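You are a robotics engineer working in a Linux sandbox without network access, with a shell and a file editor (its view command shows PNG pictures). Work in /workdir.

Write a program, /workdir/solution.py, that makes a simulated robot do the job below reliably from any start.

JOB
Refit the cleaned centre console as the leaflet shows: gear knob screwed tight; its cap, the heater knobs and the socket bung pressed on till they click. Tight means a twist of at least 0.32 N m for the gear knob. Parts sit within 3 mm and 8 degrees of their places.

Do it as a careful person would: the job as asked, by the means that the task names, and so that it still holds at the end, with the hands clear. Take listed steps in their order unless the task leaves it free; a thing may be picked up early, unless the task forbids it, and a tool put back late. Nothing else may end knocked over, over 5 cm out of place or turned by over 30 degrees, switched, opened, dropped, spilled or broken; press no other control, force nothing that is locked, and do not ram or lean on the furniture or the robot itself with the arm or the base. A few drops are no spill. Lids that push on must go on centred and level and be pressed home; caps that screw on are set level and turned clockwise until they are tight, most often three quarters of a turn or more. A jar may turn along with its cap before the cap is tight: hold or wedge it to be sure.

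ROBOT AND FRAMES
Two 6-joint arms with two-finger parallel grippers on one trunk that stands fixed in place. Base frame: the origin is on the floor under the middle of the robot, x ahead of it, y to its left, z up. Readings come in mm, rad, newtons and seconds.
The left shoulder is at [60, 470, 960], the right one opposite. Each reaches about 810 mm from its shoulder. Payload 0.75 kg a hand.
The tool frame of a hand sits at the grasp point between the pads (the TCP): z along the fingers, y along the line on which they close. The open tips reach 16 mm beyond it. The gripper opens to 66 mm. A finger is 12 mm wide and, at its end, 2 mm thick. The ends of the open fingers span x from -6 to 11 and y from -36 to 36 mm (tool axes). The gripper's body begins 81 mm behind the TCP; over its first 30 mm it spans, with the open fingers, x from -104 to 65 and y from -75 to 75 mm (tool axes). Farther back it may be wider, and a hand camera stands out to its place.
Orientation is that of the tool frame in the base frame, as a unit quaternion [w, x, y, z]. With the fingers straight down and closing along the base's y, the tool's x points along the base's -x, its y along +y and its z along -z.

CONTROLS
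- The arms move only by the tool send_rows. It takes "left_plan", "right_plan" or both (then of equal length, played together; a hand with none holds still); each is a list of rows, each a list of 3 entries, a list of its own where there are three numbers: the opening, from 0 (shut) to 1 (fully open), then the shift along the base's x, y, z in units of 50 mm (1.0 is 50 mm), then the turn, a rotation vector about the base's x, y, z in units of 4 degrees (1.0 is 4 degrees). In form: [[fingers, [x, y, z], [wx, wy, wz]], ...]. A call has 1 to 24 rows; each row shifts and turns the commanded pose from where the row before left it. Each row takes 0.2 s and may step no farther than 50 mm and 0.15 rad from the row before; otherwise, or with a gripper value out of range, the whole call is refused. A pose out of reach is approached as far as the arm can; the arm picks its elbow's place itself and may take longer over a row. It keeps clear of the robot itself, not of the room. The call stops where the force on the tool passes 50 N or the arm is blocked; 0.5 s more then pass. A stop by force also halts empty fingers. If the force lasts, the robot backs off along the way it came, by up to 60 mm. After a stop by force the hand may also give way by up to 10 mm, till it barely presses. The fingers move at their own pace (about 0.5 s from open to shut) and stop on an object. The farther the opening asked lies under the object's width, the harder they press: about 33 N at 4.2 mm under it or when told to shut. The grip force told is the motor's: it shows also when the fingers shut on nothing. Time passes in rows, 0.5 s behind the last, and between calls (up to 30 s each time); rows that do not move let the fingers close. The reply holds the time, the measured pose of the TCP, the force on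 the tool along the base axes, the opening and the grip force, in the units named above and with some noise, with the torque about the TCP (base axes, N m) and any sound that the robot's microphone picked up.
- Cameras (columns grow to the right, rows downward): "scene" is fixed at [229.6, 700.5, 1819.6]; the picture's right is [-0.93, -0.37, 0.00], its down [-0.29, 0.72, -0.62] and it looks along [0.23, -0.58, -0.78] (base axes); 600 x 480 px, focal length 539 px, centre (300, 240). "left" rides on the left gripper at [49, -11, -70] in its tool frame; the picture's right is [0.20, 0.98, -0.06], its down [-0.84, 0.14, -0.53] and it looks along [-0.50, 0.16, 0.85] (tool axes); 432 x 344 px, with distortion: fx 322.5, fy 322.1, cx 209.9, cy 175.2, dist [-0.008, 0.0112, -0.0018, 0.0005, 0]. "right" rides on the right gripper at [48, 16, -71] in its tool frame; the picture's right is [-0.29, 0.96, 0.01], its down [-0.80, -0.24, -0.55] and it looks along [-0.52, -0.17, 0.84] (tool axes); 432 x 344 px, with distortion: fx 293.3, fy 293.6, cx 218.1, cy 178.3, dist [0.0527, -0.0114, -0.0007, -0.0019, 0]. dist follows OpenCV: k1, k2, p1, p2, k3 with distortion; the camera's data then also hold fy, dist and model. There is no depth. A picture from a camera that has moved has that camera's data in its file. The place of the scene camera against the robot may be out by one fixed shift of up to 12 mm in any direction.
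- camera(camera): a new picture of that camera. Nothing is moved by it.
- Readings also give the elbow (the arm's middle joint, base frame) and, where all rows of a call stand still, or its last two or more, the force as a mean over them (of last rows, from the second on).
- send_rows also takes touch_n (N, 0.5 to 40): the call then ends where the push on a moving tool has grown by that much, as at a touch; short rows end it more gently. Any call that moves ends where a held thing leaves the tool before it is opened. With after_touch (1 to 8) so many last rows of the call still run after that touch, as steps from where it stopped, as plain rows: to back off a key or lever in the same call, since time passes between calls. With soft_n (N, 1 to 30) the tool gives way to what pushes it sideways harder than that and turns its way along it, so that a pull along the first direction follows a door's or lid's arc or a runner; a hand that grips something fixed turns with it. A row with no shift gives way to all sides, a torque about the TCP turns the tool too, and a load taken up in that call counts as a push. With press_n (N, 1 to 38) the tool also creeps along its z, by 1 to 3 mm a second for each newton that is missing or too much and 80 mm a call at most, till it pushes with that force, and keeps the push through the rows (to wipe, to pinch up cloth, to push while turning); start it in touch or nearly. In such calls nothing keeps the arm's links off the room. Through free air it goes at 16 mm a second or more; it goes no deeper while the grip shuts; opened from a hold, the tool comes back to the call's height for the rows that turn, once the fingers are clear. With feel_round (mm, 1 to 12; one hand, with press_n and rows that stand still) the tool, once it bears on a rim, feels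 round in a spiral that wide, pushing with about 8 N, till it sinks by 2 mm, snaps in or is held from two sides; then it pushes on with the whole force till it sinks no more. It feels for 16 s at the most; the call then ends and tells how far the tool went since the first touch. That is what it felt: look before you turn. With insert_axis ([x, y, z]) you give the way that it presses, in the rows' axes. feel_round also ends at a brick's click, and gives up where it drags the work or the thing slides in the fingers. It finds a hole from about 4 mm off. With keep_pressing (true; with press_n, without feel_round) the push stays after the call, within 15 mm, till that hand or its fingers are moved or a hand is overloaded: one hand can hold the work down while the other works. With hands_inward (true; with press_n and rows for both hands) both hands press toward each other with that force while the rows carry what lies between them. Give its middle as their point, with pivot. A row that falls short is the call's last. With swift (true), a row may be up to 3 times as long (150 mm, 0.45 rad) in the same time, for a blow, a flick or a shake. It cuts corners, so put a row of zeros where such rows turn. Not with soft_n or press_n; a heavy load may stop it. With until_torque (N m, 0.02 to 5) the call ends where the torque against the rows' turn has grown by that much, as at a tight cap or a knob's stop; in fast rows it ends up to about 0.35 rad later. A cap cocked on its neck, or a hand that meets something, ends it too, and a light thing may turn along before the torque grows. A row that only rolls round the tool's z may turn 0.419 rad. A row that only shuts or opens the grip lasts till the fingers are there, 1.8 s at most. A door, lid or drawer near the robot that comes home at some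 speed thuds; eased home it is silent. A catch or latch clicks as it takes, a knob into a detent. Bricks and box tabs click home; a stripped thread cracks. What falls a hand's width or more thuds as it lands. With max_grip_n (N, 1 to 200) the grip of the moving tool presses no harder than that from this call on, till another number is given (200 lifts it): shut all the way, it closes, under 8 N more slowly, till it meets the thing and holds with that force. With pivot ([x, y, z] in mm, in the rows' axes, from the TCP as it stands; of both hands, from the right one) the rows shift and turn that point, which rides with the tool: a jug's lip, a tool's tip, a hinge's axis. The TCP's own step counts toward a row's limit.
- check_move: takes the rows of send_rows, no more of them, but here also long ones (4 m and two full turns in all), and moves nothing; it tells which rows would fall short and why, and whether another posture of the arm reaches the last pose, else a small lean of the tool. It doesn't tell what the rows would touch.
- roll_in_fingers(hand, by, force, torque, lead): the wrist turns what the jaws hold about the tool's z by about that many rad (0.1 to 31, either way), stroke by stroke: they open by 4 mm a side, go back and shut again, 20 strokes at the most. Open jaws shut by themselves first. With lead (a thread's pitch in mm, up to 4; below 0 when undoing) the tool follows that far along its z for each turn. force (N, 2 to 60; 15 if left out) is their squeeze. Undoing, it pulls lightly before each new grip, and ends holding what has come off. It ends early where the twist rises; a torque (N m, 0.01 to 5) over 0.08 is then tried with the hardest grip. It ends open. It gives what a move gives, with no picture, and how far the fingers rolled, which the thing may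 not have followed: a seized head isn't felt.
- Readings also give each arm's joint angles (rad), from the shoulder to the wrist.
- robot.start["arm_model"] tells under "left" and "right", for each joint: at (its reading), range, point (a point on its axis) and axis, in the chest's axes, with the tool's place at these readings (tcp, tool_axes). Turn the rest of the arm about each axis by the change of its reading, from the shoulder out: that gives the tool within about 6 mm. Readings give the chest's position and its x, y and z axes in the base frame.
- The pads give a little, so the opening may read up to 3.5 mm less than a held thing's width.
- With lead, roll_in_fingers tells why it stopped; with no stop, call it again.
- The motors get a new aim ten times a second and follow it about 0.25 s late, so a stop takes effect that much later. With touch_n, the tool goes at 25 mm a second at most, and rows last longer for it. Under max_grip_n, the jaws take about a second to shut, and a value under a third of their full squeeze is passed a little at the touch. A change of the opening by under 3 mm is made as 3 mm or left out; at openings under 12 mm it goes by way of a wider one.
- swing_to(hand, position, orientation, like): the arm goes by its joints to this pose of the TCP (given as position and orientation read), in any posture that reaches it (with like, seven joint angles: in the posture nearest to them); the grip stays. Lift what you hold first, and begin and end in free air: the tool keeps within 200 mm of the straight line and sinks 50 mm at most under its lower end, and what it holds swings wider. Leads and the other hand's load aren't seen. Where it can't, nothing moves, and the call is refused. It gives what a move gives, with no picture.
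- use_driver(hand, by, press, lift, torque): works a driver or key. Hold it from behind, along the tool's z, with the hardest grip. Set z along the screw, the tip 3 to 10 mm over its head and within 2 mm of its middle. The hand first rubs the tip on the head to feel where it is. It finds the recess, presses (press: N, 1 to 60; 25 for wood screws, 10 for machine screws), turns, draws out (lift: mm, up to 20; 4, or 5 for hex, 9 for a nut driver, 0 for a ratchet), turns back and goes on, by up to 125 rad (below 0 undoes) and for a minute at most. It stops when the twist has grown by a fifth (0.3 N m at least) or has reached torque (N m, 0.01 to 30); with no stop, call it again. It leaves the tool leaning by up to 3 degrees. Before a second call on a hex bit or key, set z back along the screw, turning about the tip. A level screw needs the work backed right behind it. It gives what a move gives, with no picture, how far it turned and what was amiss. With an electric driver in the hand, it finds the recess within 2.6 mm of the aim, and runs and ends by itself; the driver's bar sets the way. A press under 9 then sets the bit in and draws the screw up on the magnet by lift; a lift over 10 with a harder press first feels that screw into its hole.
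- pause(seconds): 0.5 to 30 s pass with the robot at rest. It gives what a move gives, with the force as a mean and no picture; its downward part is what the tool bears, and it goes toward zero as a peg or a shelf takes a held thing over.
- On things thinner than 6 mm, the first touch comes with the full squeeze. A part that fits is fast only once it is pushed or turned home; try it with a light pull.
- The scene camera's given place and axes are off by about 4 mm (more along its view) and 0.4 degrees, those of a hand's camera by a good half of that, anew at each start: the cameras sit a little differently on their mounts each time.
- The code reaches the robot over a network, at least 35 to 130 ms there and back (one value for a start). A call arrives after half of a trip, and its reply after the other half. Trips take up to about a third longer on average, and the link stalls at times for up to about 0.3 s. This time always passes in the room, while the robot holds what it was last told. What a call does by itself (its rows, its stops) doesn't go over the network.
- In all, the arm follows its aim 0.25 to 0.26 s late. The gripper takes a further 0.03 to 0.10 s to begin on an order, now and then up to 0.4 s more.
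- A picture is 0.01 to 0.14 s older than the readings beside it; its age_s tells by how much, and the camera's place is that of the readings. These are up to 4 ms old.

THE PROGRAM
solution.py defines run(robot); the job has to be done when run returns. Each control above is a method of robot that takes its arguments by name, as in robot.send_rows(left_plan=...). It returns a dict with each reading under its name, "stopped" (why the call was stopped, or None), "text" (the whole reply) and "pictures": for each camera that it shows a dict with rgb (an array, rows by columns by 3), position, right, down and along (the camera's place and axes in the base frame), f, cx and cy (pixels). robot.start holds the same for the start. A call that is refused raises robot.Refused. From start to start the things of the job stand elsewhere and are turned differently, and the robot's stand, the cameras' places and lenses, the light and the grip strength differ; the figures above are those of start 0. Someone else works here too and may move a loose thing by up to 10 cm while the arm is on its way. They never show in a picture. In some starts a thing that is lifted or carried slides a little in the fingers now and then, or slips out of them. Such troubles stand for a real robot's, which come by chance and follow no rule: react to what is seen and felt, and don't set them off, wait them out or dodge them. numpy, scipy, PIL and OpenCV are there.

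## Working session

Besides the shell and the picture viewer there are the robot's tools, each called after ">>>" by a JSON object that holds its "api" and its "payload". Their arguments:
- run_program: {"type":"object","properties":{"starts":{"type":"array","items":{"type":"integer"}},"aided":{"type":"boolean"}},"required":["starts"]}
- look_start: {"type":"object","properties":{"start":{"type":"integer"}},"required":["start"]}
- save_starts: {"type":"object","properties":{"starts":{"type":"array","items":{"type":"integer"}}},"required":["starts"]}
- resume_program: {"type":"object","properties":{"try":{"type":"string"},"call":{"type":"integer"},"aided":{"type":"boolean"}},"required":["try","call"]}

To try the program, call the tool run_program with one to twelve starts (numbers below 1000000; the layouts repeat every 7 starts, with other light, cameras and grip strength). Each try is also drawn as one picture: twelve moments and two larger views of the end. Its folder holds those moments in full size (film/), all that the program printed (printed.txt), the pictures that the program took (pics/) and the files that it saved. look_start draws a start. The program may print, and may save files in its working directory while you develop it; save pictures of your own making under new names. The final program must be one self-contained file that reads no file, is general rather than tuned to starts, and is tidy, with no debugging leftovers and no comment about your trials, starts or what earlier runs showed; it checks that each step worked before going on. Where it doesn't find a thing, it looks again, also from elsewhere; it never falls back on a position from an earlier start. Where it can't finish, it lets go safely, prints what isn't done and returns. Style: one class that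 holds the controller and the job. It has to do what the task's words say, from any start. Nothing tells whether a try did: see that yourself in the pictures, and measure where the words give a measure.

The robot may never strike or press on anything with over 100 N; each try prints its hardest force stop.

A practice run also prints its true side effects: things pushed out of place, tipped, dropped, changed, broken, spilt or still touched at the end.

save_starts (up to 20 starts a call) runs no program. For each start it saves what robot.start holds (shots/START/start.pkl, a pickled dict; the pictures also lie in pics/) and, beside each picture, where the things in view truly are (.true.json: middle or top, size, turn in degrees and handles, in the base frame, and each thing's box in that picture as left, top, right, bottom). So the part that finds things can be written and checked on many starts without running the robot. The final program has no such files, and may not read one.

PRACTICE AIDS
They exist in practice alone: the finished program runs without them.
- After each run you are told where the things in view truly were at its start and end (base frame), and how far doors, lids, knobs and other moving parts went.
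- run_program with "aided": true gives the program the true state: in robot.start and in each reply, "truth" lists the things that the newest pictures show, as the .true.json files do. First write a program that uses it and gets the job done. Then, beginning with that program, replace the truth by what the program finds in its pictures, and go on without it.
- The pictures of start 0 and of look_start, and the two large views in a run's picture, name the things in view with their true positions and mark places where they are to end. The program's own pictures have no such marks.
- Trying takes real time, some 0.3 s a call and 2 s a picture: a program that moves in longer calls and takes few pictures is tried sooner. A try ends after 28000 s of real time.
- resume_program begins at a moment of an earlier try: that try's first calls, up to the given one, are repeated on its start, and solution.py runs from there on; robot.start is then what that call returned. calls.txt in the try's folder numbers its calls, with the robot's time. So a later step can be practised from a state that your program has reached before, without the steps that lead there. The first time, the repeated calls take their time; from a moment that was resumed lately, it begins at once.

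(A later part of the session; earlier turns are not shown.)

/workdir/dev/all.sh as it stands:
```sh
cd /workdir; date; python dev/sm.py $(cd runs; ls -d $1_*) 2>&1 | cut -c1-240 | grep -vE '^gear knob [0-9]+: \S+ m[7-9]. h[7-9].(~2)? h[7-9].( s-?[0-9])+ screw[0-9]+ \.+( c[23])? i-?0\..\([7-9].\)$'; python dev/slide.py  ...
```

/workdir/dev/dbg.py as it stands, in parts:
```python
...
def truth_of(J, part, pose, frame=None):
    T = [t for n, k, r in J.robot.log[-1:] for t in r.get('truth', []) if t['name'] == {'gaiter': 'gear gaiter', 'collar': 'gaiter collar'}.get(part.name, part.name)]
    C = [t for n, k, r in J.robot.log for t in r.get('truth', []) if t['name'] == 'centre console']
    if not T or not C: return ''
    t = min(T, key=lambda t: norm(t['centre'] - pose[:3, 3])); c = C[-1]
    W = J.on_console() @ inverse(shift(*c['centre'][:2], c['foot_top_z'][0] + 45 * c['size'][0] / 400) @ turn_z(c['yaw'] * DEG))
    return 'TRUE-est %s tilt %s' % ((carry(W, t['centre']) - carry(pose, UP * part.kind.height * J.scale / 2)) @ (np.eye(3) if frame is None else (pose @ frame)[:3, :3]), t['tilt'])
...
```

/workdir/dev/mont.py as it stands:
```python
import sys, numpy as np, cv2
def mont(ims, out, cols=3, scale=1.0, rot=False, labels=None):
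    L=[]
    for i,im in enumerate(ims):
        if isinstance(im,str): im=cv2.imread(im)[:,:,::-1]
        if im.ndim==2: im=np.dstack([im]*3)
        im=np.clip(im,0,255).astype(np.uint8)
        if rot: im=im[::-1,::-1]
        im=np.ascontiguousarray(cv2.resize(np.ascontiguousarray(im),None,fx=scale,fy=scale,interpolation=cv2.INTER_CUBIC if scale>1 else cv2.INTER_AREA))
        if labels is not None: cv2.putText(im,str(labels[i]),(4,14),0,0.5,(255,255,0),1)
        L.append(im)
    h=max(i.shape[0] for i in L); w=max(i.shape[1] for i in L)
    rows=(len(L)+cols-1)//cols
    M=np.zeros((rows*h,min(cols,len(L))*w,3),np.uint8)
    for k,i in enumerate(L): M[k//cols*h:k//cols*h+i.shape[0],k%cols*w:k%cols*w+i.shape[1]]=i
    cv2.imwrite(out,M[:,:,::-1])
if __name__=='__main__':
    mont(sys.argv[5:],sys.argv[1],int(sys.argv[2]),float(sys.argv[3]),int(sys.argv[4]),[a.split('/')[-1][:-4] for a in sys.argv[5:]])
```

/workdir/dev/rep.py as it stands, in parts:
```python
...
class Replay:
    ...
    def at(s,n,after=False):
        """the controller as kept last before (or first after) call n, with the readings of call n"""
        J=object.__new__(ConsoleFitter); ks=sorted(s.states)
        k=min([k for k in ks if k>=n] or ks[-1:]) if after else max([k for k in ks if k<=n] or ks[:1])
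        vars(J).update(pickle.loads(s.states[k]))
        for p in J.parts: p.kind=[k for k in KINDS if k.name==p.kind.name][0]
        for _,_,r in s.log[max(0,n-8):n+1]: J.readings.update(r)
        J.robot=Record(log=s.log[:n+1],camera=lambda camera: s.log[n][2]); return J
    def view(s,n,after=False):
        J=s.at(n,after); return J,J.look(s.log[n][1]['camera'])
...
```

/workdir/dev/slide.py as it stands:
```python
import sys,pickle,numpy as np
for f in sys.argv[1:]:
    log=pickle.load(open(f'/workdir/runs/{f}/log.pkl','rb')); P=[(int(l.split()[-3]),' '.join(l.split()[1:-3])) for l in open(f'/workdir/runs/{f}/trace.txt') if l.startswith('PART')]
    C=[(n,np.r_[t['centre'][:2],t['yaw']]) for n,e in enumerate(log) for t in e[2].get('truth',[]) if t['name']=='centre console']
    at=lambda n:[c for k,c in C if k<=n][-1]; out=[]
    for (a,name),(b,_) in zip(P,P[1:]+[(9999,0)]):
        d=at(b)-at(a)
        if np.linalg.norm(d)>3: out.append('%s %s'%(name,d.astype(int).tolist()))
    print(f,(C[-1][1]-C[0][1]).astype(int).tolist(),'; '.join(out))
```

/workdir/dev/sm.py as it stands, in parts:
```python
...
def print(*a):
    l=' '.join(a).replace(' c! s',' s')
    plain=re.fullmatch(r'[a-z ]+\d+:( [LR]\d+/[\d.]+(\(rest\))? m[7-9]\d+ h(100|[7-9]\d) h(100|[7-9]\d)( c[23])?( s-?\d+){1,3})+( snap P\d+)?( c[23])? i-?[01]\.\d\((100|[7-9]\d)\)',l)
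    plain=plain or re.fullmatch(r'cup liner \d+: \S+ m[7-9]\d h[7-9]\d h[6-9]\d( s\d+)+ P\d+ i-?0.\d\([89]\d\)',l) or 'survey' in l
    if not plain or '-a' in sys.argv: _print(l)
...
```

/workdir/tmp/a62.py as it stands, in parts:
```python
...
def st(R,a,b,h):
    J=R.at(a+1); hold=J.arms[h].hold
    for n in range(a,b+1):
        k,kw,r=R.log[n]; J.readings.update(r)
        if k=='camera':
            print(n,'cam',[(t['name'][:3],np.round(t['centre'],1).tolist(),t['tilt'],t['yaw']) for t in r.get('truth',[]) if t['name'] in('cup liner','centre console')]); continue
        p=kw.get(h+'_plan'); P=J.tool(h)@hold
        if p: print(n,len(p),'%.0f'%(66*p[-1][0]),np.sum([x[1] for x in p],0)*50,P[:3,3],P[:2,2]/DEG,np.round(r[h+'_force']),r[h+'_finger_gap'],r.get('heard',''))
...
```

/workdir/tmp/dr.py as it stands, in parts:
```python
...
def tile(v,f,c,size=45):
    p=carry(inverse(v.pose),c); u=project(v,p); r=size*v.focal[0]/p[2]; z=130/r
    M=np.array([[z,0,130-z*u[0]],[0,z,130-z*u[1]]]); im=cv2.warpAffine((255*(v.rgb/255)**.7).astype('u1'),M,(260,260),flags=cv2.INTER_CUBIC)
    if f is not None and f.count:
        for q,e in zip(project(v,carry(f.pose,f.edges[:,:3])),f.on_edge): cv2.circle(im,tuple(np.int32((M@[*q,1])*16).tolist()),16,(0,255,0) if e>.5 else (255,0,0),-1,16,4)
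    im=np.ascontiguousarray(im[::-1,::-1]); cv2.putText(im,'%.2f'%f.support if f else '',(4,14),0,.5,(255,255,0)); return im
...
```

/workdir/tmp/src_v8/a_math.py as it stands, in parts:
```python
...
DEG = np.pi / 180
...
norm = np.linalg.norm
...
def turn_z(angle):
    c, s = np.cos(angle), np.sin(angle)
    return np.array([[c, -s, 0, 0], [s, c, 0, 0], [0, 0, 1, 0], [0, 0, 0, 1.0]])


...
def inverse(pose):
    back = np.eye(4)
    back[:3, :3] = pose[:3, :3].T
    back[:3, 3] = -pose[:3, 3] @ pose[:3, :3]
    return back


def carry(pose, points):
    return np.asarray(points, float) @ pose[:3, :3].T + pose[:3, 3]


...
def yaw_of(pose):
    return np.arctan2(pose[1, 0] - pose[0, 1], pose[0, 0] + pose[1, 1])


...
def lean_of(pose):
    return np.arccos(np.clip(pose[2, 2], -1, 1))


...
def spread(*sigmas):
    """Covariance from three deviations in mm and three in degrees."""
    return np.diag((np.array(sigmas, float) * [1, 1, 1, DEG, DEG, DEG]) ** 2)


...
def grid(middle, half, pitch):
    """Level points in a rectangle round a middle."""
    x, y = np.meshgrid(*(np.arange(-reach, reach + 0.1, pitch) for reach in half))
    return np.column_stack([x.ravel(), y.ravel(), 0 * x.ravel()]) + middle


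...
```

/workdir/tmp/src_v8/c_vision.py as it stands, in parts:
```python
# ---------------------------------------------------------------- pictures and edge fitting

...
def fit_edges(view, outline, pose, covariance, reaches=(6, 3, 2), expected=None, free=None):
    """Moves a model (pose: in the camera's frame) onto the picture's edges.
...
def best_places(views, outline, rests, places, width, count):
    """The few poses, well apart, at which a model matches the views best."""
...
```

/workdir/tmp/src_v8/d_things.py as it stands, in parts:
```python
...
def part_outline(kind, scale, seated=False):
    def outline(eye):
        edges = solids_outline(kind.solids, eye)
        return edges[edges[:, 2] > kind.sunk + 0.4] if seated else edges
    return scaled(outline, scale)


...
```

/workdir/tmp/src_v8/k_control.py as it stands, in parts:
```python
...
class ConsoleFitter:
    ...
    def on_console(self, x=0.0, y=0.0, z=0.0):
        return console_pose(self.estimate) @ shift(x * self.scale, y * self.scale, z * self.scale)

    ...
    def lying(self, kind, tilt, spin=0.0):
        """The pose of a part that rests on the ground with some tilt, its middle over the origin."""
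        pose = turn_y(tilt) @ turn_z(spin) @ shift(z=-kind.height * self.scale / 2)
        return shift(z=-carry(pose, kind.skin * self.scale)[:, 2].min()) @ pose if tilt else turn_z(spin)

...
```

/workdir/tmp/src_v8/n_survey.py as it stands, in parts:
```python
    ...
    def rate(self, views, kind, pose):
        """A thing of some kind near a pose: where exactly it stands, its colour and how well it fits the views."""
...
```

```bash
cd /workdir && bash dev/all.sh 038; grep -n 'PART orange' runs/038_start92/trace.txt; sed -n '/PART orange/,$p' runs/038_start92/trace.txt | cut -c1-200 | head -70
```

```text
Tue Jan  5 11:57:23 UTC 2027
== 038_start101
blue switch 151: L0/0.2(rest) m20!155 SEARCH155 L0/0.3(rest) m86 h98 h98 s-1 R20/1.9 m96 h99 h91 s16 h90 s1 i0.2(92)
cup liner 718: R0/1.3 m86 h91 h75 creep!740 s1 i0.3(95)
== 038_start102
green switch 86: L20/3.9 m90 h98 h94 s15 s11 h89 c4 s0 i0.2(96)
red switch 166: L8/1.5 m96 h100 h85~3 creep!185 s-0 i0.3(98)
yellow switch 200: L0/0.2(rest) m94 h99 h99 s-0 R24/2.4 m96 h16!255 R24/2.4 m19!261 SEARCH261 R24/2.6 m85 h95 h95 s1 i0.4(98)
socket bung 412: L50/5.2(rest) m86 h72~8 h46 s-0 L8/1.1 m90 h92 h91 s12 s5 snap P18 i0.2(95)
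heater knob 546: L4/0.9 m96 h97 h96 c3 s10 s1 P39 i1.1(95) s4 snap P28 i0.0(95)
knob cap 1192: R36/5.5 m83 h71 h68 s2 snap P23 i0.1(89)
== 038_start103
yellow switch 199: L0/0.3(rest) m87 h98 h100 s1 R20/1.9 m30!239 SEARCH239 L0/0.3(rest) m98 h97 h99 s1 R20/1.9 m86 h95 h95 c2 s2 P25 i0.5(98)
knob cap 1133: R28/3.7 m95 h74~3 h75 s2 snap P25 i0.8(89)
== 038_start104
green switch 76: L16/1.9 m82 h99 h99 creep!97 s1 i0.5(96)
gaiter 659: R28/1.8 m88 h92 h92 s37 s5 h76 s5 s-0 i0.4(85)
knob cap 1097: R28/4.1 m94 h77 h70 s5 h70 s4 s2 snap P13 i0.4(93)
== 038_start90
yellow switch 188: L0/0.3(rest) m92 h99 h99 s0 R28/2.6 m93!230 SEARCH230 R28/2.6 m94!239 SEARCH239 R28/2.6 m94 h96 h82 s0 i0.7(98)
knob cap 1079: R28/3.8 m93 h88 h42 s5 s2 snap P14 i0.9(87)
== 038_start91
== 038_start92
orange switch 311: R0/1.3 m88 h98 h76 s0 c3 iinf(68)@350/t49 R4/1.4 m70/t49 R8/2.5 m62/t49 h68~4/t49 h74~20/t47 c3 s13 h73~16/t68 putback380 creep!387 s12 R-36/0.4(rest) m63/t60 R-24/1.3(rest) m77/t60 R-6/1.1(rest) m67/t60 R-18/0.8(rest) m8
== 038_start93
white switch 79: L46/5.4 m88 h90 h79 creep!99 s14 s-0 i0.5(98)
red switch 152: L20/2.7 m97 h99 h99 c2 s14 h89 s0 i0.5(98)
yellow switch 288: L0/0.3(rest) m98 h98 h98 s-0 R20/2.0 m93 h99 h90 s13 h88 s13 s0 i0.5(99)
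gaiter 671: R36/2.6 m81 h74 h28 s5 s-0 i-0.1(82)
knob cap 1156: R32/5.3 m86 h79~2 h67 s5 h70 creep!1197 s2 snap P33 i0.9(94)
== 038_start94
green switch 86: L0/0.3(rest) m84 h98 h99 s-1 R28/2.7 m19!124 SEARCH124 R28/2.9 m86 h98 h94 s0 i0.4(99)
heater knob 594: L40/7.2 m79 h76 h37 s2 snap P23 i0.5(93)
== 038_start95
yellow switch 211: L0/0.2(rest) m89 h99 h99 creep!237 s0 R28/2.5 m94 h95 h86~4 s17 s14 s1 i0.6(99)
socket bung 399: L50/5.4(rest) m85 h70~7 h40 s-0 L8/1.0 m86 h86 h91 s13 s5 P38 i2.3(95) s7 snap P36 i-0.1(95)
heater knob 515: L32/6.1 m82 h92 h94 s11 s3 P43 i1.8(96) s6 snap P25 i0.8(94)
heater knob 592: L4/0.9 m93 h98 h96 s2 P41 i0.9(94) s5 snap P26 i-0.0(93)
== 038_start96
heater knob 513: L0/0.7 m91 h94 h92 s11 s1 P42 i0.5(91) s4 snap P29 i-0.4(90)
collar 764: L20/3.3 m98 h98 h96 s0 i0.4(68)
knob cap 1094: R28/3.8 m97 h82 h69 s4 s2 P38 i1.7(94) s6 snap P18 i0.7(88)
== 038_start97
blue switch 110: L12/2.0 m83 h99 h95 creep!133 s11 s1 i0.0(96)
yellow switch 176: L0/0.3(rest) m91 h96 h96 s1 R28/2.6 m96 h99 h90~3 s16 s13 s11 s0 i0.3(95)
heater knob 491: L0/0.9 m94 h95 h93 snap s0 P12 i0.6(95)
gaiter 643: R28/1.9 m92 h91 h90~4 s0 i-0.2(84)
038_start101 [-10, 4, -2] gear knob [-11, 3, -2]
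038_start92 [0, -5, -1] orange switch [-1, -3, 0]
038_start94 [-1, -1, 2] heater knob [2, -3, 0]; gear knob [-5, -1, 2]
101: 4 0 85 ; 102: 4 0 83 ; 103: 4 0 86 ; 104: 4 0 76 ; 90: 4 0 104 ; 91: 4 0 91 ; 92: 0 0 ; 93: 4 0 107 ; 94: 4 0 102 ; 95: 4 0 80 ; 96: 4 0 95 ; 97: 4 0 82 ; 106:PART orange switch 311 clock 446.9
PART orange switch 311 clock 446.9
  route 311 right lean 0 cost 1.3 entry 13.7 [ 478.6 -167.9  760.1] 0.1s
    measure 314 True [ 1.9 -2.6 -0.5 -0.  -0.  -1.3] 0.88 0.60 0.56 0.73 0.52 0.61 seen 1.00 TRUE-est [-0.1  0.6 -0.7] tilt 0
    creep 325 True 10 -3.0 [-0.  -1.4  0. ]
    hold 328 True [-0.3 -0.1 -0.1 -0.   0.1  0.1] 0.97 0.98 0.98 seen 0.59 gap 20.4/20.6 TRUE-est [ 0.5 -0.1 -0.3] tilt 1
    hold 331 True [ 0. -0.  0.  0.  0.  0.] 0.73 0.73 0.76 seen 0.60 gap 20.6/20.6 TRUE-est [ 0.   0.7 -0.6] tilt 1
    console 331 True [-0.1  0.1 -0.3] sup 0.85 n 133 
    creep 334 True 2 1.1 [0.  0.4 0. ]
    sink 341 7 left 0.4 [ 0.5 -0.1] [-0. -1. 12.]
    insert 341 left 0.4
    console 346 True [-2.8 -0.6  0.1] sup 0.91 n 242 SLID
    console 350 True [-0. -0.  0.] sup 0.89 n 352 
    inspect 350 inf [-4.1  2.4  3.6] lean 7 0.68 0.67 0.44 0.44 0.66 0.39 seen 1.00 TRUE-est [-2.2 -5.6  1.1] tilt 49
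  route 350 right lean 4 cost 1.4 entry 13.7 [ 480.3 -170.3  760.8] 0.1s
    measure 352 True [-1.  -7.1 -4.3 -0.1 -0.1 89.1] 0.54 0.59 0.68 0.63 0.54 0.70 seen 1.00 TRUE-est [ 5.2 -4.5  4.8] tilt 49
  route 352 right lean 8 cost 2.5 entry 13.7 [ 480.3 -170.3  760.8] 0.1s
    measure 354 True [ 0.4 -8.1 -1.1  0.  -0.  -0.8] 0.62 0.56 0.62 0.45 0.60 0.59 seen 1.00 TRUE-est [3.1 3.4 5.2] tilt 49
    creep 360 True 5 0.5 [-0.4 -0.3  0. ]
    hold 363 True [ 1.4  0.4  0.2  0.1 -4.1  1. ] 0.30 0.68 0.47 seen 0.68 gap 25.3/20.6 TRUE-est [3.5 2.3 6.2] tilt 49
    hold 366 True [ -3.1   0.2   3.1  -0.5 -20.4   1.7] 0.34 0.35 0.52 0.57 0.73 0.74 seen 0.69 gap 25.3/20.6 TRUE-est [4.9 0.7 1.7] tilt 47
    console 366 True [0.3 3.  0. ] sup 0.89 n 154 SLID
    creep 370 True 3 0.6 [0.6 0.2 0. ]
    sink 374 4 left 12.7 [1.3 0.4] [-10.  -8.   9.]
    insert 378 left 12.7
    hold 380 True [ -0.2   1.    2.3  -0.7 -16.2  -0.9] 0.56 0.52 0.66 0.64 0.73 0.54 seen 0.60 gap 25.3/20.6 TRUE-est [ 0.2 -0.7 -1.1] tilt 68
    console 380 True [-0.2  0.2  0.1] sup 0.95 n 163 
NOTE putback380
    creep 387 False 5 9.1 [1.7 1.2 0. ]
    sink 387 0 left 11.6 [1.7 1.2] [-4. -4. 11.]
    insert 387 left 11.6
  route 399 right lean -36 cost 0.4 entry 0.0 [ 310.  -180.   730.3] 0.8s
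    measure 401 True [ 3.   0.3  1.1  6.3  2.  81.6] 0.58 0.50 0.50 0.63 0.56 0.45 seen 1.00 TRUE-est [-0.2  2.9 -7. ] tilt 60
  route 401 right lean -24 cost 1.3 entry 0.0 [ 310.  -180.   730.3] 0.7s
    measure 403 True [-3.5 -2.4  7.7 -5.1  9.6 -8.3] 0.77 0.65 0.56 0.66 0.71 0.47 seen 1.00 TRUE-est [ -3.7   7.9 -11.8] tilt 60
  route 403 right lean -6 cost 1.1 entry 0.0 [270.    0.  730.3] 0.7s
    measure 405 True [ 1.2 -2.6 -0.7 -3.5  2.2 89.5] 0.66 0.60 0.61 0.56 0.55 0.67 seen 1.00 TRUE-est [ -5.4   6.7 -11.1] tilt 60
  route 405 right lean -18 cost 0.8 entry 0.0 [ 310.  -180.   730.3] 0.7s
    measure 407 True [ 5.6 -0.3  5.4 -2.3 -0.2 88.4] 0.64 0.65 0.57 0.83 0.74 0.64 seen 1.00 TRUE-est [ -1.1   8.9 -16.8] tilt 60
  route 407 right lean -24 cost 0.7 entry 0.0 [ 310.  -180.   730.3] 0.9s
    measure 409 True [-1.   0.   2.4  0.4 -1.9 -0.1] 0.77 0.77 0.63 0.68 0.57 0.59 seen 1.00 TRUE-est [ -1.6   8.7 -19.5] tilt 60
    creep 416 True 6 0.2 [ 0.4  0.1 -0.1]
    hold 419 False [0. 0. 0. 0. 0. 0.] 0.62 0.63 0.58 0.43 0.36 0.32 seen 0.42 gap 0.0/24.5 TRUE-est [ -2.2   8.3 -39.2] tilt 60
  route 423 right lean -18 cost 0.7 entry 0.0 [ 310.  -180.   730.3] 1.8s
    measure 425 True [-0.5 -0.9  0.1 -0.3  6.7  1.2] 0.79 0.67 0.51 0.74 0.57 0.54 seen 1.00 TRUE-est [ -1.4   9.3 -20. ] tilt 60
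    creep 432 False 6 3.6 [ 0.1 -0.  -0. ]
  route 434 right lean -24 cost 0.7 entry 0.0 [ 310.  -180.   730.3] 0.7s
    measure 436 True [ 0.9 -0.  -0.4  0.4 -1.  -0.4] 0.83 0.64 0.56 0.70 0.56 0.61 seen 1.00 TRUE-est [ -1.2   9.7 -19.4] tilt 60
    creep 443 True 6 -0.5 [ 0.2 -0.5 -0.1]
    hold 446 False [0. 0. 0. 0. 0. 0.] 0.66 0.63 0.54 0.62 0.48 0.44 seen 0.50 gap 0.0/24.5 TRUE-est [  0.2   9.4 -39. ] tilt 60
  route 450 right lean -24 cost 0.7 entry 0.0 [ 310.  -180.   730.3] 0.8s
    measure 452 True [-0.1  0.4 -1.1  0.4 -0.6  0.3] 0.78 0.79 0.36 0.64 0.60 0.54 seen 1.00 TRUE-est [ -1.2   9.4 -19.5] tilt 60
    creep 458 True 5 0.5 [-0.5 -0.1  0.1]
    hold 461 False [0. 0. 0. 0. 0. 0.] 0.14 0.54 0.43 0.47 0.70 0.61 seen 0.50 gap 0.0/24.5 TRUE-est [ -0.5   9.7 -39.2] tilt 60
  route 465 right lean -24 cost 0.6 entry 0.0 [ 310.  -180.   730.3] 0.7s
    measure 467 True [-0.6  0.5 -0.4  0.1  4.4  0.4] 0.83 0.81 0.75 0.59 0.47 0.65 seen 1.00 TRUE-est [ -1.    8.6 -19.6] tilt 60
    creep 473 True 5 0.6 [ 0.3  0.  -0. ]
    hold 476 False [ 0.  0.  0. -0.  0.  0.] 0.73 0.75 0.81 seen 0.37 gap 0.0/24.5 TRUE-est [  1.    8.4 -39.6] tilt 60
```

```bash
cd /workdir && cat tmp/a62.py | head -40; cat dev/rep.py | head -60; cat tmp/dr.py | head -30
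```

```text
import sys; sys.path.insert(0,'dev')
from rep import *
np.set_printoptions(precision=1,suppress=True,linewidth=200)
def st(R,a,b,h):
    J=R.at(a+1); hold=J.arms[h].hold
    for n in range(a,b+1):
        k,kw,r=R.log[n]; J.readings.update(r)
        if k=='camera':
            print(n,'cam',[(t['name'][:3],np.round(t['centre'],1).tolist(),t['tilt'],t['yaw']) for t in r.get('truth',[]) if t['name'] in('cup liner','centre console')]); continue
        p=kw.get(h+'_plan'); P=J.tool(h)@hold
        if p: print(n,len(p),'%.0f'%(66*p[-1][0]),np.sum([x[1] for x in p],0)*50,P[:3,3],P[:2,2]/DEG,np.round(r[h+'_force']),r[h+'_finger_gap'],r.get('heard',''))
if __name__=='__main__':
  st(Replay('034_start62'),559,604,'right')
  R=Replay('034_start69'); T='\n'.join(R.trace); print(T.split('PART cup liner')[1][:1500])
  st(R,569,592,'right')
"""helpers to go through a recorded try offline"""
import sys,pickle,time,glob
sys.path[:0]=['/workdir','/workdir/dev']
from solution import *
import solution as S
from mont import mont
from lib import draw, gn
class Replay:
    def __init__(s,folder):
        s.folder=folder; s.log=pickle.load(open(f'/workdir/runs/{folder}/log.pkl','rb')); s.states=pickle.load(open(f'/workdir/runs/{folder}/states.pkl','rb'))
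        s.trace=open(f'/workdir/runs/{folder}/trace.txt').read().split('\n')
    def at(s,n,after=False):
        """the controller as kept last before (or first after) call n, with the readings of call n"""
        J=object.__new__(ConsoleFitter); ks=sorted(s.states)
        k=min([k for k in ks if k>=n] or ks[-1:]) if after else max([k for k in ks if k<=n] or ks[:1])
        vars(J).update(pickle.loads(s.states[k]))
        for p in J.parts: p.kind=[k for k in KINDS if k.name==p.kind.name][0]
        for _,_,r in s.log[max(0,n-8):n+1]: J.readings.update(r)
        J.robot=Record(log=s.log[:n+1],camera=lambda camera: s.log[n][2]); return J
    def view(s,n,after=False):
        J=s.at(n,after); return J,J.look(s.log[n][1]['camera'])
class Player:
    def __init__(s,log,n): s.all=log; s.log=log[:n+1]
    def __getattr__(s,name):
        def call(**kw):
            e=s.all[len(s.log)]; assert e[0]==name,(len(s.log),e[0],name); s.log.append(e); return e[2]
        return call
def steps(f,a,b,h,name=None):
    R=f if isinstance(f,Replay) else Replay(f); J=R.at(a)
    for n in range(a,b+1):
        k,kw,r=R.log[n]; J.readings.update(r)
        if k=='camera':
            print(n,'cam',[(np.round(t['centre'],1).tolist(),t['tilt']) for t in r.get('truth',[]) if t['name']==name]); continue
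        p=kw.get(h+'_plan')
        if p: print(n,len(p),'%.0f'%(66*p[-1][0]),np.sum([x[1] for x in p],0)*50,carry(J.tool(h),[3,0,12]),np.round(r[h+'_force']),r[h+'_finger_gap'],r.get('heard',''))
def joints(R,a,b,h):
    """command less reading less sag, in mrad, for each call from a kept state on"""
    J=R.at(a); C=J.arms[h].command.copy(); last=J.angles(h)
    for n in range(a+1,b+1):
        k,kw,r=R.log[n]; J.readings.update(r); p=kw.get(h+'_plan')
        if not p: continue
        for x in p: C[:3,3]+=np.array(x[1])*50; C[:3,:3]=Rotation.from_rotvec(np.array(x[2])*4*DEG).as_matrix()@C[:3,:3]
        q=J.angles(h); print(n,len(p),'dq',np.round((q-last)*1000).astype(int),'err',np.round((arm_angles(h,C)-q+joint_give(q,ARM_WEIGHTS))*1000).astype(int),carry(J.tool(h),[3,0,3]).round(1),np.round(r[h+'_force']).astype(int),r[h+'_finger_gap']); last=q
import sys; sys.path[:0]=['/workdir/dev']
from rep import *
def cases(sel=None):
    for s,idx,t,vs,state in pickle.load(open('/workdir/tmp/drops.pkl','rb')):
        J=object.__new__(ConsoleFitter); vars(J).update(state)
        for p in J.parts: p.kind=[k for k in KINDS if k.name==p.kind.name][0]
        part=J.parts[idx]
        if sel and (s,part.kind.name) not in sel: continue
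        J.parts=[p for p in J.parts if p is part or not p.lost]
        for v in vs: v.soft=cv2.GaussianBlur(v.rgb.astype('f4'),(0,0),.7)
        J.robot=Record(log=[('',{},{})]); yield s,J,part,t,vs
def tile(v,f,c,size=45):
    p=carry(inverse(v.pose),c); u=project(v,p); r=size*v.focal[0]/p[2]; z=130/r
    M=np.array([[z,0,130-z*u[0]],[0,z,130-z*u[1]]]); im=cv2.warpAffine((255*(v.rgb/255)**.7).astype('u1'),M,(260,260),flags=cv2.INTER_CUBIC)
    if f is not None and f.count:
        for q,e in zip(project(v,carry(f.pose,f.edges[:,:3])),f.on_edge): cv2.circle(im,tuple(np.int32((M@[*q,1])*16).tolist()),16,(0,255,0) if e>.5 else (255,0,0),-1,16,4)
    im=np.ascontiguousarray(im[::-1,::-1]); cv2.putText(im,'%.2f'%f.support if f else '',(4,14),0,.5,(255,255,0)); return im
if __name__=='__main__':
    ims=[]
    for s,J,part,t,vs in cases([(54,'gear knob'),(57,'gear knob'),(52,'gear knob'),(52,'heater knob'),(52,'knob cap'),(52,'socket bung')]):
        k=part.kind; o=part_outline(k,J.scale)
        for v in sorted(vs[1:],key=lambda v:norm(v.pose[:3,3]-t['centre']))[:1]+vs[:1]:
            fs=[best_fit(v,o,[inverse(v.pose)@shift(*t['centre'])@turn_z(a*DEG)@turn_y(t['tilt']*DEG)@shift(z=-k.height*J.scale/2)],doubt_of(k,spread(3,3,3,5,5,0)),10,1) for a in range(0,360 if t['tilt']<175 else 1,15)]
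            ims.append(tile(v,max(fs,key=lambda f:f.support),t['centre'],k.half[0]*2+5))
    mont(ims,'a.png',4)
```

```bash
cd /workdir && cat > tmp/a92.py <<'E'
import sys; sys.path[:0]=['dev','tmp']
from a62 import *
R=Replay('038_start92')
st(R,331,346,'right')
print([ (t['centre'],t['tilt'],t['yaw']) for n in (331,346,350) for t in R.log[n][2].get('truth',[]) if t['name']=='orange switch'])
ims=[]
for n in range(326,412):
    if R.log[n][0]=='camera':
        im=np.ascontiguousarray(list(R.log[n][2]['pictures'].values())[0]['rgb'][::-1,::-1]); cv2.putText(im,str(n),(4,20),0,.7,(255,255,0),2); ims.append(im)
mont(ims[:12],'a.png',4)
E
python tmp/a92.py
```

```text
331 cam [('cen', [505.0, -129.0, 789.0], 0, -77.0), ('cup', [373.0, -375.0, 754.0], 0, -84.0), ('cup', [423.0, -473.0, 754.0], 0, -51.0)]
332 1 0 [-2.7 -3.5 -6. ] [ 478.4 -167.7  783.1] [-0.3  0.2] [3. 1. 3.] 20.6 
333 1 0 [ 0.   0.  -3.9] [ 478.  -167.6  780.2] [-0.3  0.2] [1. 1. 3.] 20.6 
334 1 0 [ 0.3 -0.2 -2.2] [ 478.5 -167.6  777.6] [-0.3  0.2] [2. 1. 3.] 20.6 
335 1 0 [ 0.   0.  -3.5] [ 478.7 -167.5  774.8] [-0.3  0.2] [1. 1. 4.] 20.6 
336 1 0 [-0.1 -0.2 -3.5] [ 478.7 -167.6  771.7] [-0.4  0.2] [1. 1. 4.] 20.6 
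337 1 0 [ 0.   0.  -3.5] [ 478.4 -168.3  768.2] [-0.4  0.2] [3. 2. 3.] 20.6 
338 1 0 [ 0.   0.  -3.5] [ 478.4 -168.4  763.5] [-0.3  0.4] [2. 0. 3.] 20.6 
339 1 0 [ 0.   0.  -3.5] [ 478.8 -168.2  760.8] [-0.4  0.3] [2. 2. 3.] 20.6 
340 1 0 [ 0.   0.  -3.5] [ 478.8 -168.1  760.7] [-0.4  0.2] [ 0. -0.  8.] 20.6 
341 1 0 [ 0.   0.  -3.5] [ 478.9 -168.1  760.7] [-0.4  0.2] [-0. -1. 12.] 20.6 
342 2 0 [2.7 1.8 6.5] [ 478.9 -168.1  760.6] [-0.4  0.2] [-6. -5.  7.] 20.6 
343 3 35 [0. 0. 0.] [ 478.7 -163.5  760.5] [-0.8 -0.2] [1. 1. 6.] 34.7 
344 5 35 [ 4.9 -0.6 59.3] [ 478.4 -167.3  800.8] [-0.3  0.3] [-0.  1. -5.] 34.6 
345 3 66 [-17.1  -1.7   2.8] [ 467.3 -169.7  808.9] [-0.7  0. ] [12.  9. -3.] 65.7 
346 cam [('cen', [506.0, -131.0, 789.0], 0, -77.0), ('cup', [373.0, -375.0, 754.0], 0, -84.0), ('cup', [423.0, -473.0, 754.0], 0, -51.0)]
[([473.0, -178.0, 800.0], 1, -76.0), ([475.0, -180.0, 779.0], 49, -77.0), ([475.0, -180.0, 779.0], 49, -77.0)]
```

View /workdir/a.png

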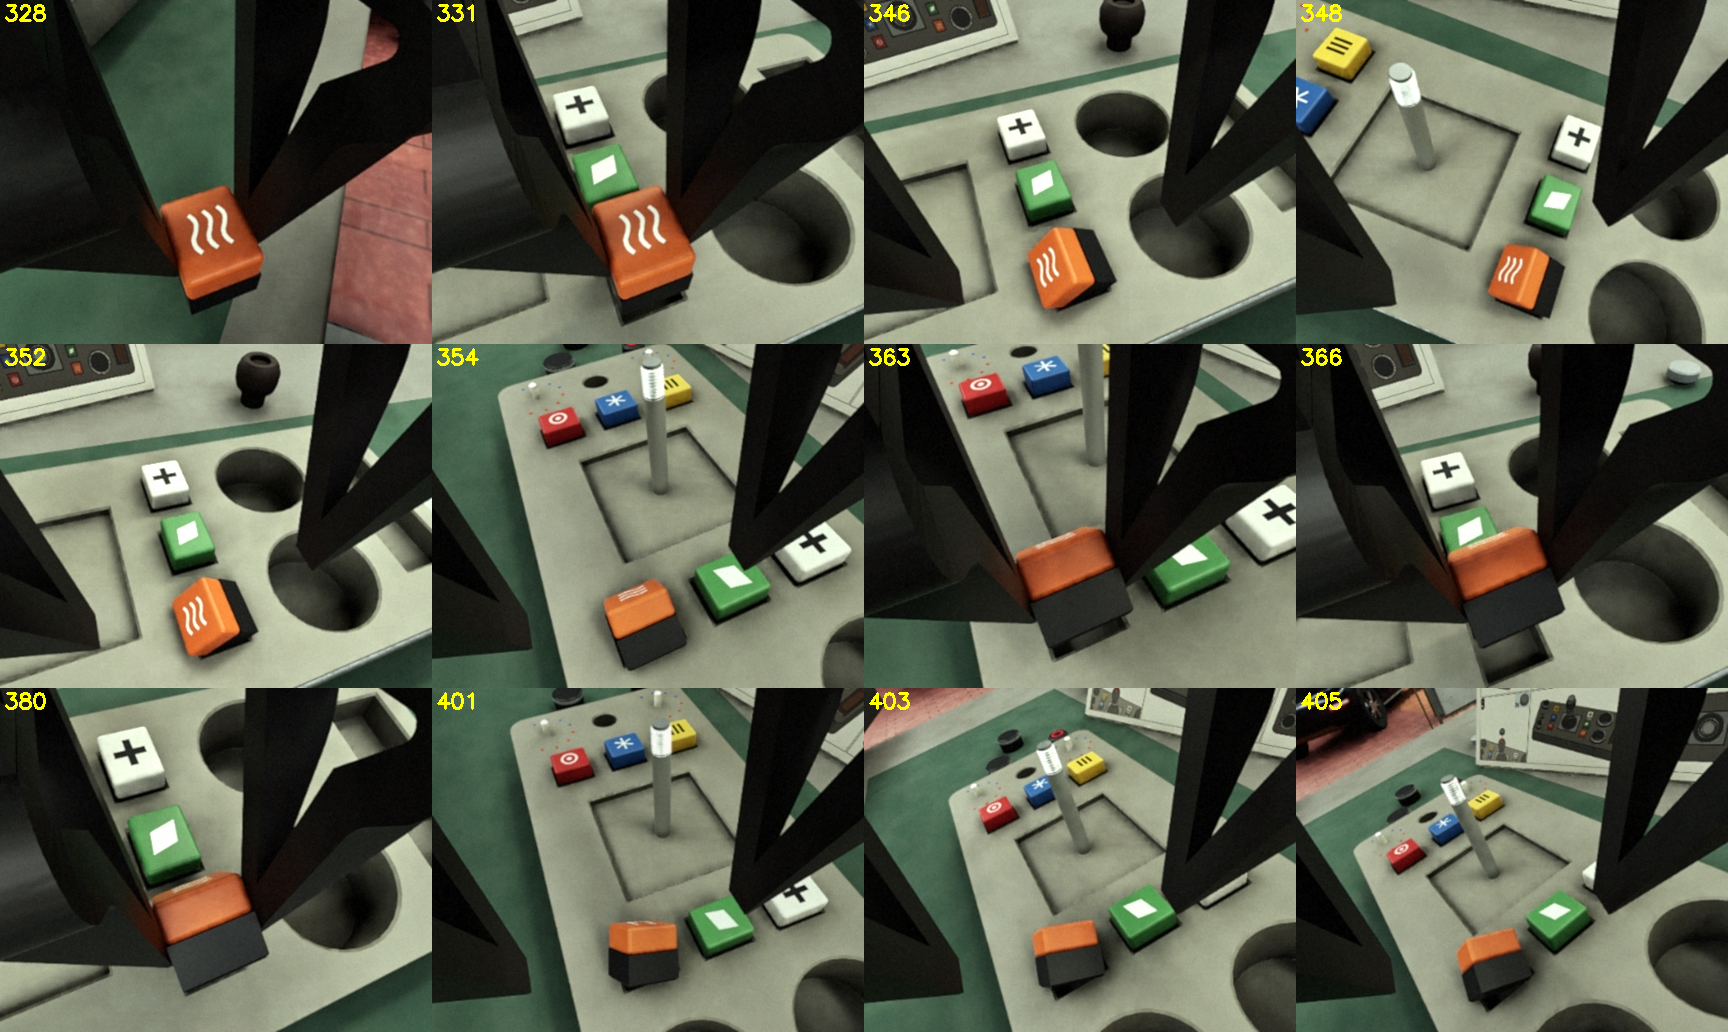

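```bash
cd /workdir && cat > tmp/a93.py <<'E'
import sys; sys.path[:0]=['dev','tmp']
from a62 import *
import re,os,collections
from multiprocessing import Pool
def go(f):
    R=Replay(f); out=[]
    parts=[(int(m.group(2)),m.group(1)) for l in R.trace if (m:=re.match(r'PART (.*) (\d+) clock',l))]
    last={}; 
    for n,(k,kw,r) in enumerate(R.log):
        for h in ('left','right'):
            p=kw.get(h+'_plan')
            if p and len(p)==3 and np.abs([x[1] for x in p]).max()<1e-6 and h in last and last[h][h+'_grip_force']>3 and abs(r[h+'_finger_gap']-last[h][h+'_finger_gap'])>5:
                name=[p for m,p in parts if m<=n][-1]
                d=np.array(r[h+'_position'])-last[h][h+'_position']
                out.append((f,n,'switch' if 'switch' in name else name,norm(d[:2]),d[2],last[h][h+'_force'][2]))
            if h+'_position' in r: last[h]=r
    # creep overshoot at take
    ov=[]; name=None
    for i,l in enumerate(R.trace):
        if l.startswith('PART'): name=l.split(' clock')[0][5:].rsplit(' ',1)[0]
        if l.strip().startswith('creep') and R.trace[i-1].strip().startswith('measure') and R.trace[i+1].strip().startswith('hold'): ov.append(('switch' if 'switch' in name else name,float(l.split()[4]),int(l.split()[3])))
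    return out,ov
fs=sorted(f for f in os.listdir('runs') if f[:3] in('035','036','038'))
with Pool(8) as P: res=P.map(go,fs)
A=collections.defaultdict(list); B=collections.defaultdict(list)
for o,ov in res:
    for e in o: A[e[2]].append(e)
    for e in ov: B[e[0]].append(e[1:])
for k,v in A.items():
    d=np.array([e[3] for e in v]); print(k,len(v),np.percentile(d,[50,90,99,100]),[(e[0][4:],e[1],round(e[3],1),e[5]) for e in v if e[3]>2.5][:8])
for k,v in B.items(): v=np.array(v); print(k,len(v),np.percentile(v[:,0],[0,1,5,25,50,95,100]),np.percentile(v[:,1],[50,90,100]))
E
python tmp/a93.py
```

```text
switch 330 [1.1 3.6 5.1 6.4] [('start61', 115, np.float64(2.8), 4.6), ('start62', 261, np.float64(4.2), 5.3), ('start62', 349, np.float64(4.5), 7.0), ('start69', 381, np.float64(4.7), 4.7), ('start70', 313, np.float64(3.3), 5.9), ('start70', 382, np.float64(3.9), 6.0), ('start71', 120, np.float64(2.6), 6.3), ('start71', 281, np.float64(3.2), 6.0)]
socket bung 43 [0.8 2.8 3.7 4. ] [('start61', 456, np.float64(2.9), 4.1), ('start72', 428, np.float64(2.8), 6.7), ('start75', 481, np.float64(3.3), 5.8), ('start87', 569, np.float64(2.9), 5.6), ('start101', 593, np.float64(4.0), 6.6), ('start93', 466, np.float64(2.7), 6.2), ('start94', 591, np.float64(3.4), 6.2)]
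heater knob 73 [1.1 3.5 4.6 4.7] [('start61', 529, np.float64(3.0), 7.0), ('start61', 595, np.float64(3.3), 5.6), ('start71', 521, np.float64(3.7), 6.0), ('start80', 692, np.float64(4.7), 6.8), ('start86', 451, np.float64(3.0), 4.6), ('start88', 579, np.float64(4.4), 6.2), ('start89', 510, np.float64(3.0), 5.7), ('start102', 594, np.float64(4.1), 6.2)]
coin holder 34 [1.8 3.2 4.  4.2] [('start61', 772, np.float64(2.5), 3.4), ('start70', 651, np.float64(3.6), 3.4), ('start82', 699, np.float64(3.1), 5.5), ('start78', 655, np.float64(2.9), 6.9), ('start84', 706, np.float64(3.1), 5.5), ('start86', 617, np.float64(3.3), 4.2), ('start89', 698, np.float64(4.2), 6.8), ('start104', 656, np.float64(3.5), 6.7)]
gaiter 34 [2.4 4.  5.9 6.1] [('start62', 748, np.float64(6.1), 6.9), ('start72', 693, np.float64(4.3), 5.6), ('start74', 701, np.float64(2.7), 5.2), ('start76', 730, np.float64(2.6), 3.0), ('start82', 733, np.float64(3.4), 5.8), ('start77', 760, np.float64(2.9), 4.4), ('start78', 689, np.float64(2.6), 5.3), ('start84', 745, np.float64(3.5), 5.9)]
collar 40 [1.  3.5 4.  4. ] [('start75', 762, np.float64(3.4), 4.7), ('start82', 770, np.float64(3.5), 4.4), ('start84', 779, np.float64(3.8), 4.8), ('start85', 750, np.float64(2.8), 6.6), ('start86', 717, np.float64(4.0), 4.2), ('start89', 776, np.float64(4.0), 4.5), ('start93', 746, np.float64(2.6), 6.2)]
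gear knob 883 [ 1.   2.3  4.  11. ] [('start61', 1131, np.float64(3.6), 4.0), ('start69', 819, np.float64(3.3), -2.1), ('start70', 878, np.float64(2.6), 5.6), ('start70', 890, np.float64(2.7), 1.1), ('start70', 925, np.float64(2.5), 3.2), ('start70', 1103, np.float64(5.2), 5.2), ('start72', 880, np.float64(2.7), 0.1), ('start72', 1128, np.float64(3.5), 1.9)]
knob cap 34 [1.3 2.8 4.4 4.8] [('start62', 1179, np.float64(2.5), 5.4), ('start70', 1138, np.float64(4.8), 4.5), ('start75', 1120, np.float64(2.6), 3.9), ('start84', 1218, np.float64(2.8), 6.1), ('start101', 1242, np.float64(2.8), 5.1), ('start90', 1111, np.float64(3.5), 0.0), ('start91', 1212, np.float64(2.9), -0.7)]
switch 330 [-4.4 -3.  -2.  -0.8  0.1  1.1  2.7] [ 6. 10. 12.]
socket bung 43 [-1.6 -1.5 -1.  -0.5  0.1  1.   1.2] [ 6. 10. 12.]
heater knob 73 [-3.  -3.  -2.2 -0.7  0.   1.   1.2] [ 6.   9.8 12. ]
cup liner 69 [-2.6 -2.4 -2.1 -0.9  0.   1.   1.2] [ 7. 11. 12.]
coin holder 34 [-3.  -2.7 -2.  -0.4  0.2  1.   1.2] [ 6.   7.7 12. ]
gaiter 34 [-2.6 -2.1 -1.1 -0.3  0.2  1.   1.2] [ 6.  9. 12.]
collar 40 [-1.3 -1.1 -0.7 -0.1  0.3  0.9  1. ] [ 6. 10. 12.]
gear knob 34 [-1.5 -1.5 -1.3 -0.5  0.1  1.   1.1] [ 7.   9.7 12. ]
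knob cap 34 [-1.1 -1.  -0.8 -0.4  0.2  0.9  1. ] [ 6.  9. 11.]
```

```bash
cd /workdir && cat > tmp/a94.py <<'E'
import sys; sys.path[:0]=['dev','tmp']
from a62 import *
from dr import tile
R=Replay('038_start92')
ims=[]
for ns in ((346,348,354),(401,403,405)):
  J=R.at(ns[-1]); part=[p for p in J.parts if p.name=='orange switch'][0]; k=part.kind
  vs=[R.view(n,True)[1] for n in ns]
  o=part_outline(k,J.scale); seat=J.on_console(*part.seat)
  t=time.time()
  places=np.vstack([carry(seat,grid((0,0,z),(12,12),3)) for z in (4,8,12)])
  things=[]
  for tilt in (30,50,70):
    for first in range(0,360,90):
      rests=[turn_z(yaw_of(seat)+a*DEG)@J.lying(k,tilt*DEG,s*DEG) for a in range(first-45,first+45,15) for s in (0,45,90,135)]
      for pose in best_places(vs,o,rests,places,3,1): things.append(J.rate(vs,k,pose))
  things.sort(key=lambda t:-t.score); print(time.time()-t)
  for th in things[:4]: print('%.2f'%th.score,lean_of(th.pose)/DEG,S.truth_of(J,part,th.pose))
  for th in things[:2]:
    for v in vs: ims.append(tile(v,fit_edges(v,o,inverse(v.pose)@th.pose,spread(.5,.5,.5,.5,.5,.5),(2,)),th.pose[:3,3]+[0,0,8],35))
mont(ims,'a.png',6)
E
python tmp/a94.py
```

```text
2.6993837356567383
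0.83 51.79048164070164 TRUE-est [ 1.4  1.7 -5.4] tilt 49
0.83 53.241053344557855 TRUE-est [ 0.6  1.5 -4.7] tilt 49
0.70 30.307829293676015 TRUE-est [ 1.2  2.3 -5.2] tilt 49
0.68 44.95180785901671 TRUE-est [ 0.4  0.7 -3.3] tilt 49
2.8650426864624023
0.64 51.6780312147 TRUE-est [-0.9  2.2 -2.5] tilt 60
0.64 54.472045726749556 TRUE-est [-2.6  4.  -7.3] tilt 60
0.62 51.70417064240603 TRUE-est [-0.7  1.5 -4.1] tilt 60
0.59 56.93654481755437 TRUE-est [-0.5  2.4 -4.2] tilt 60
```

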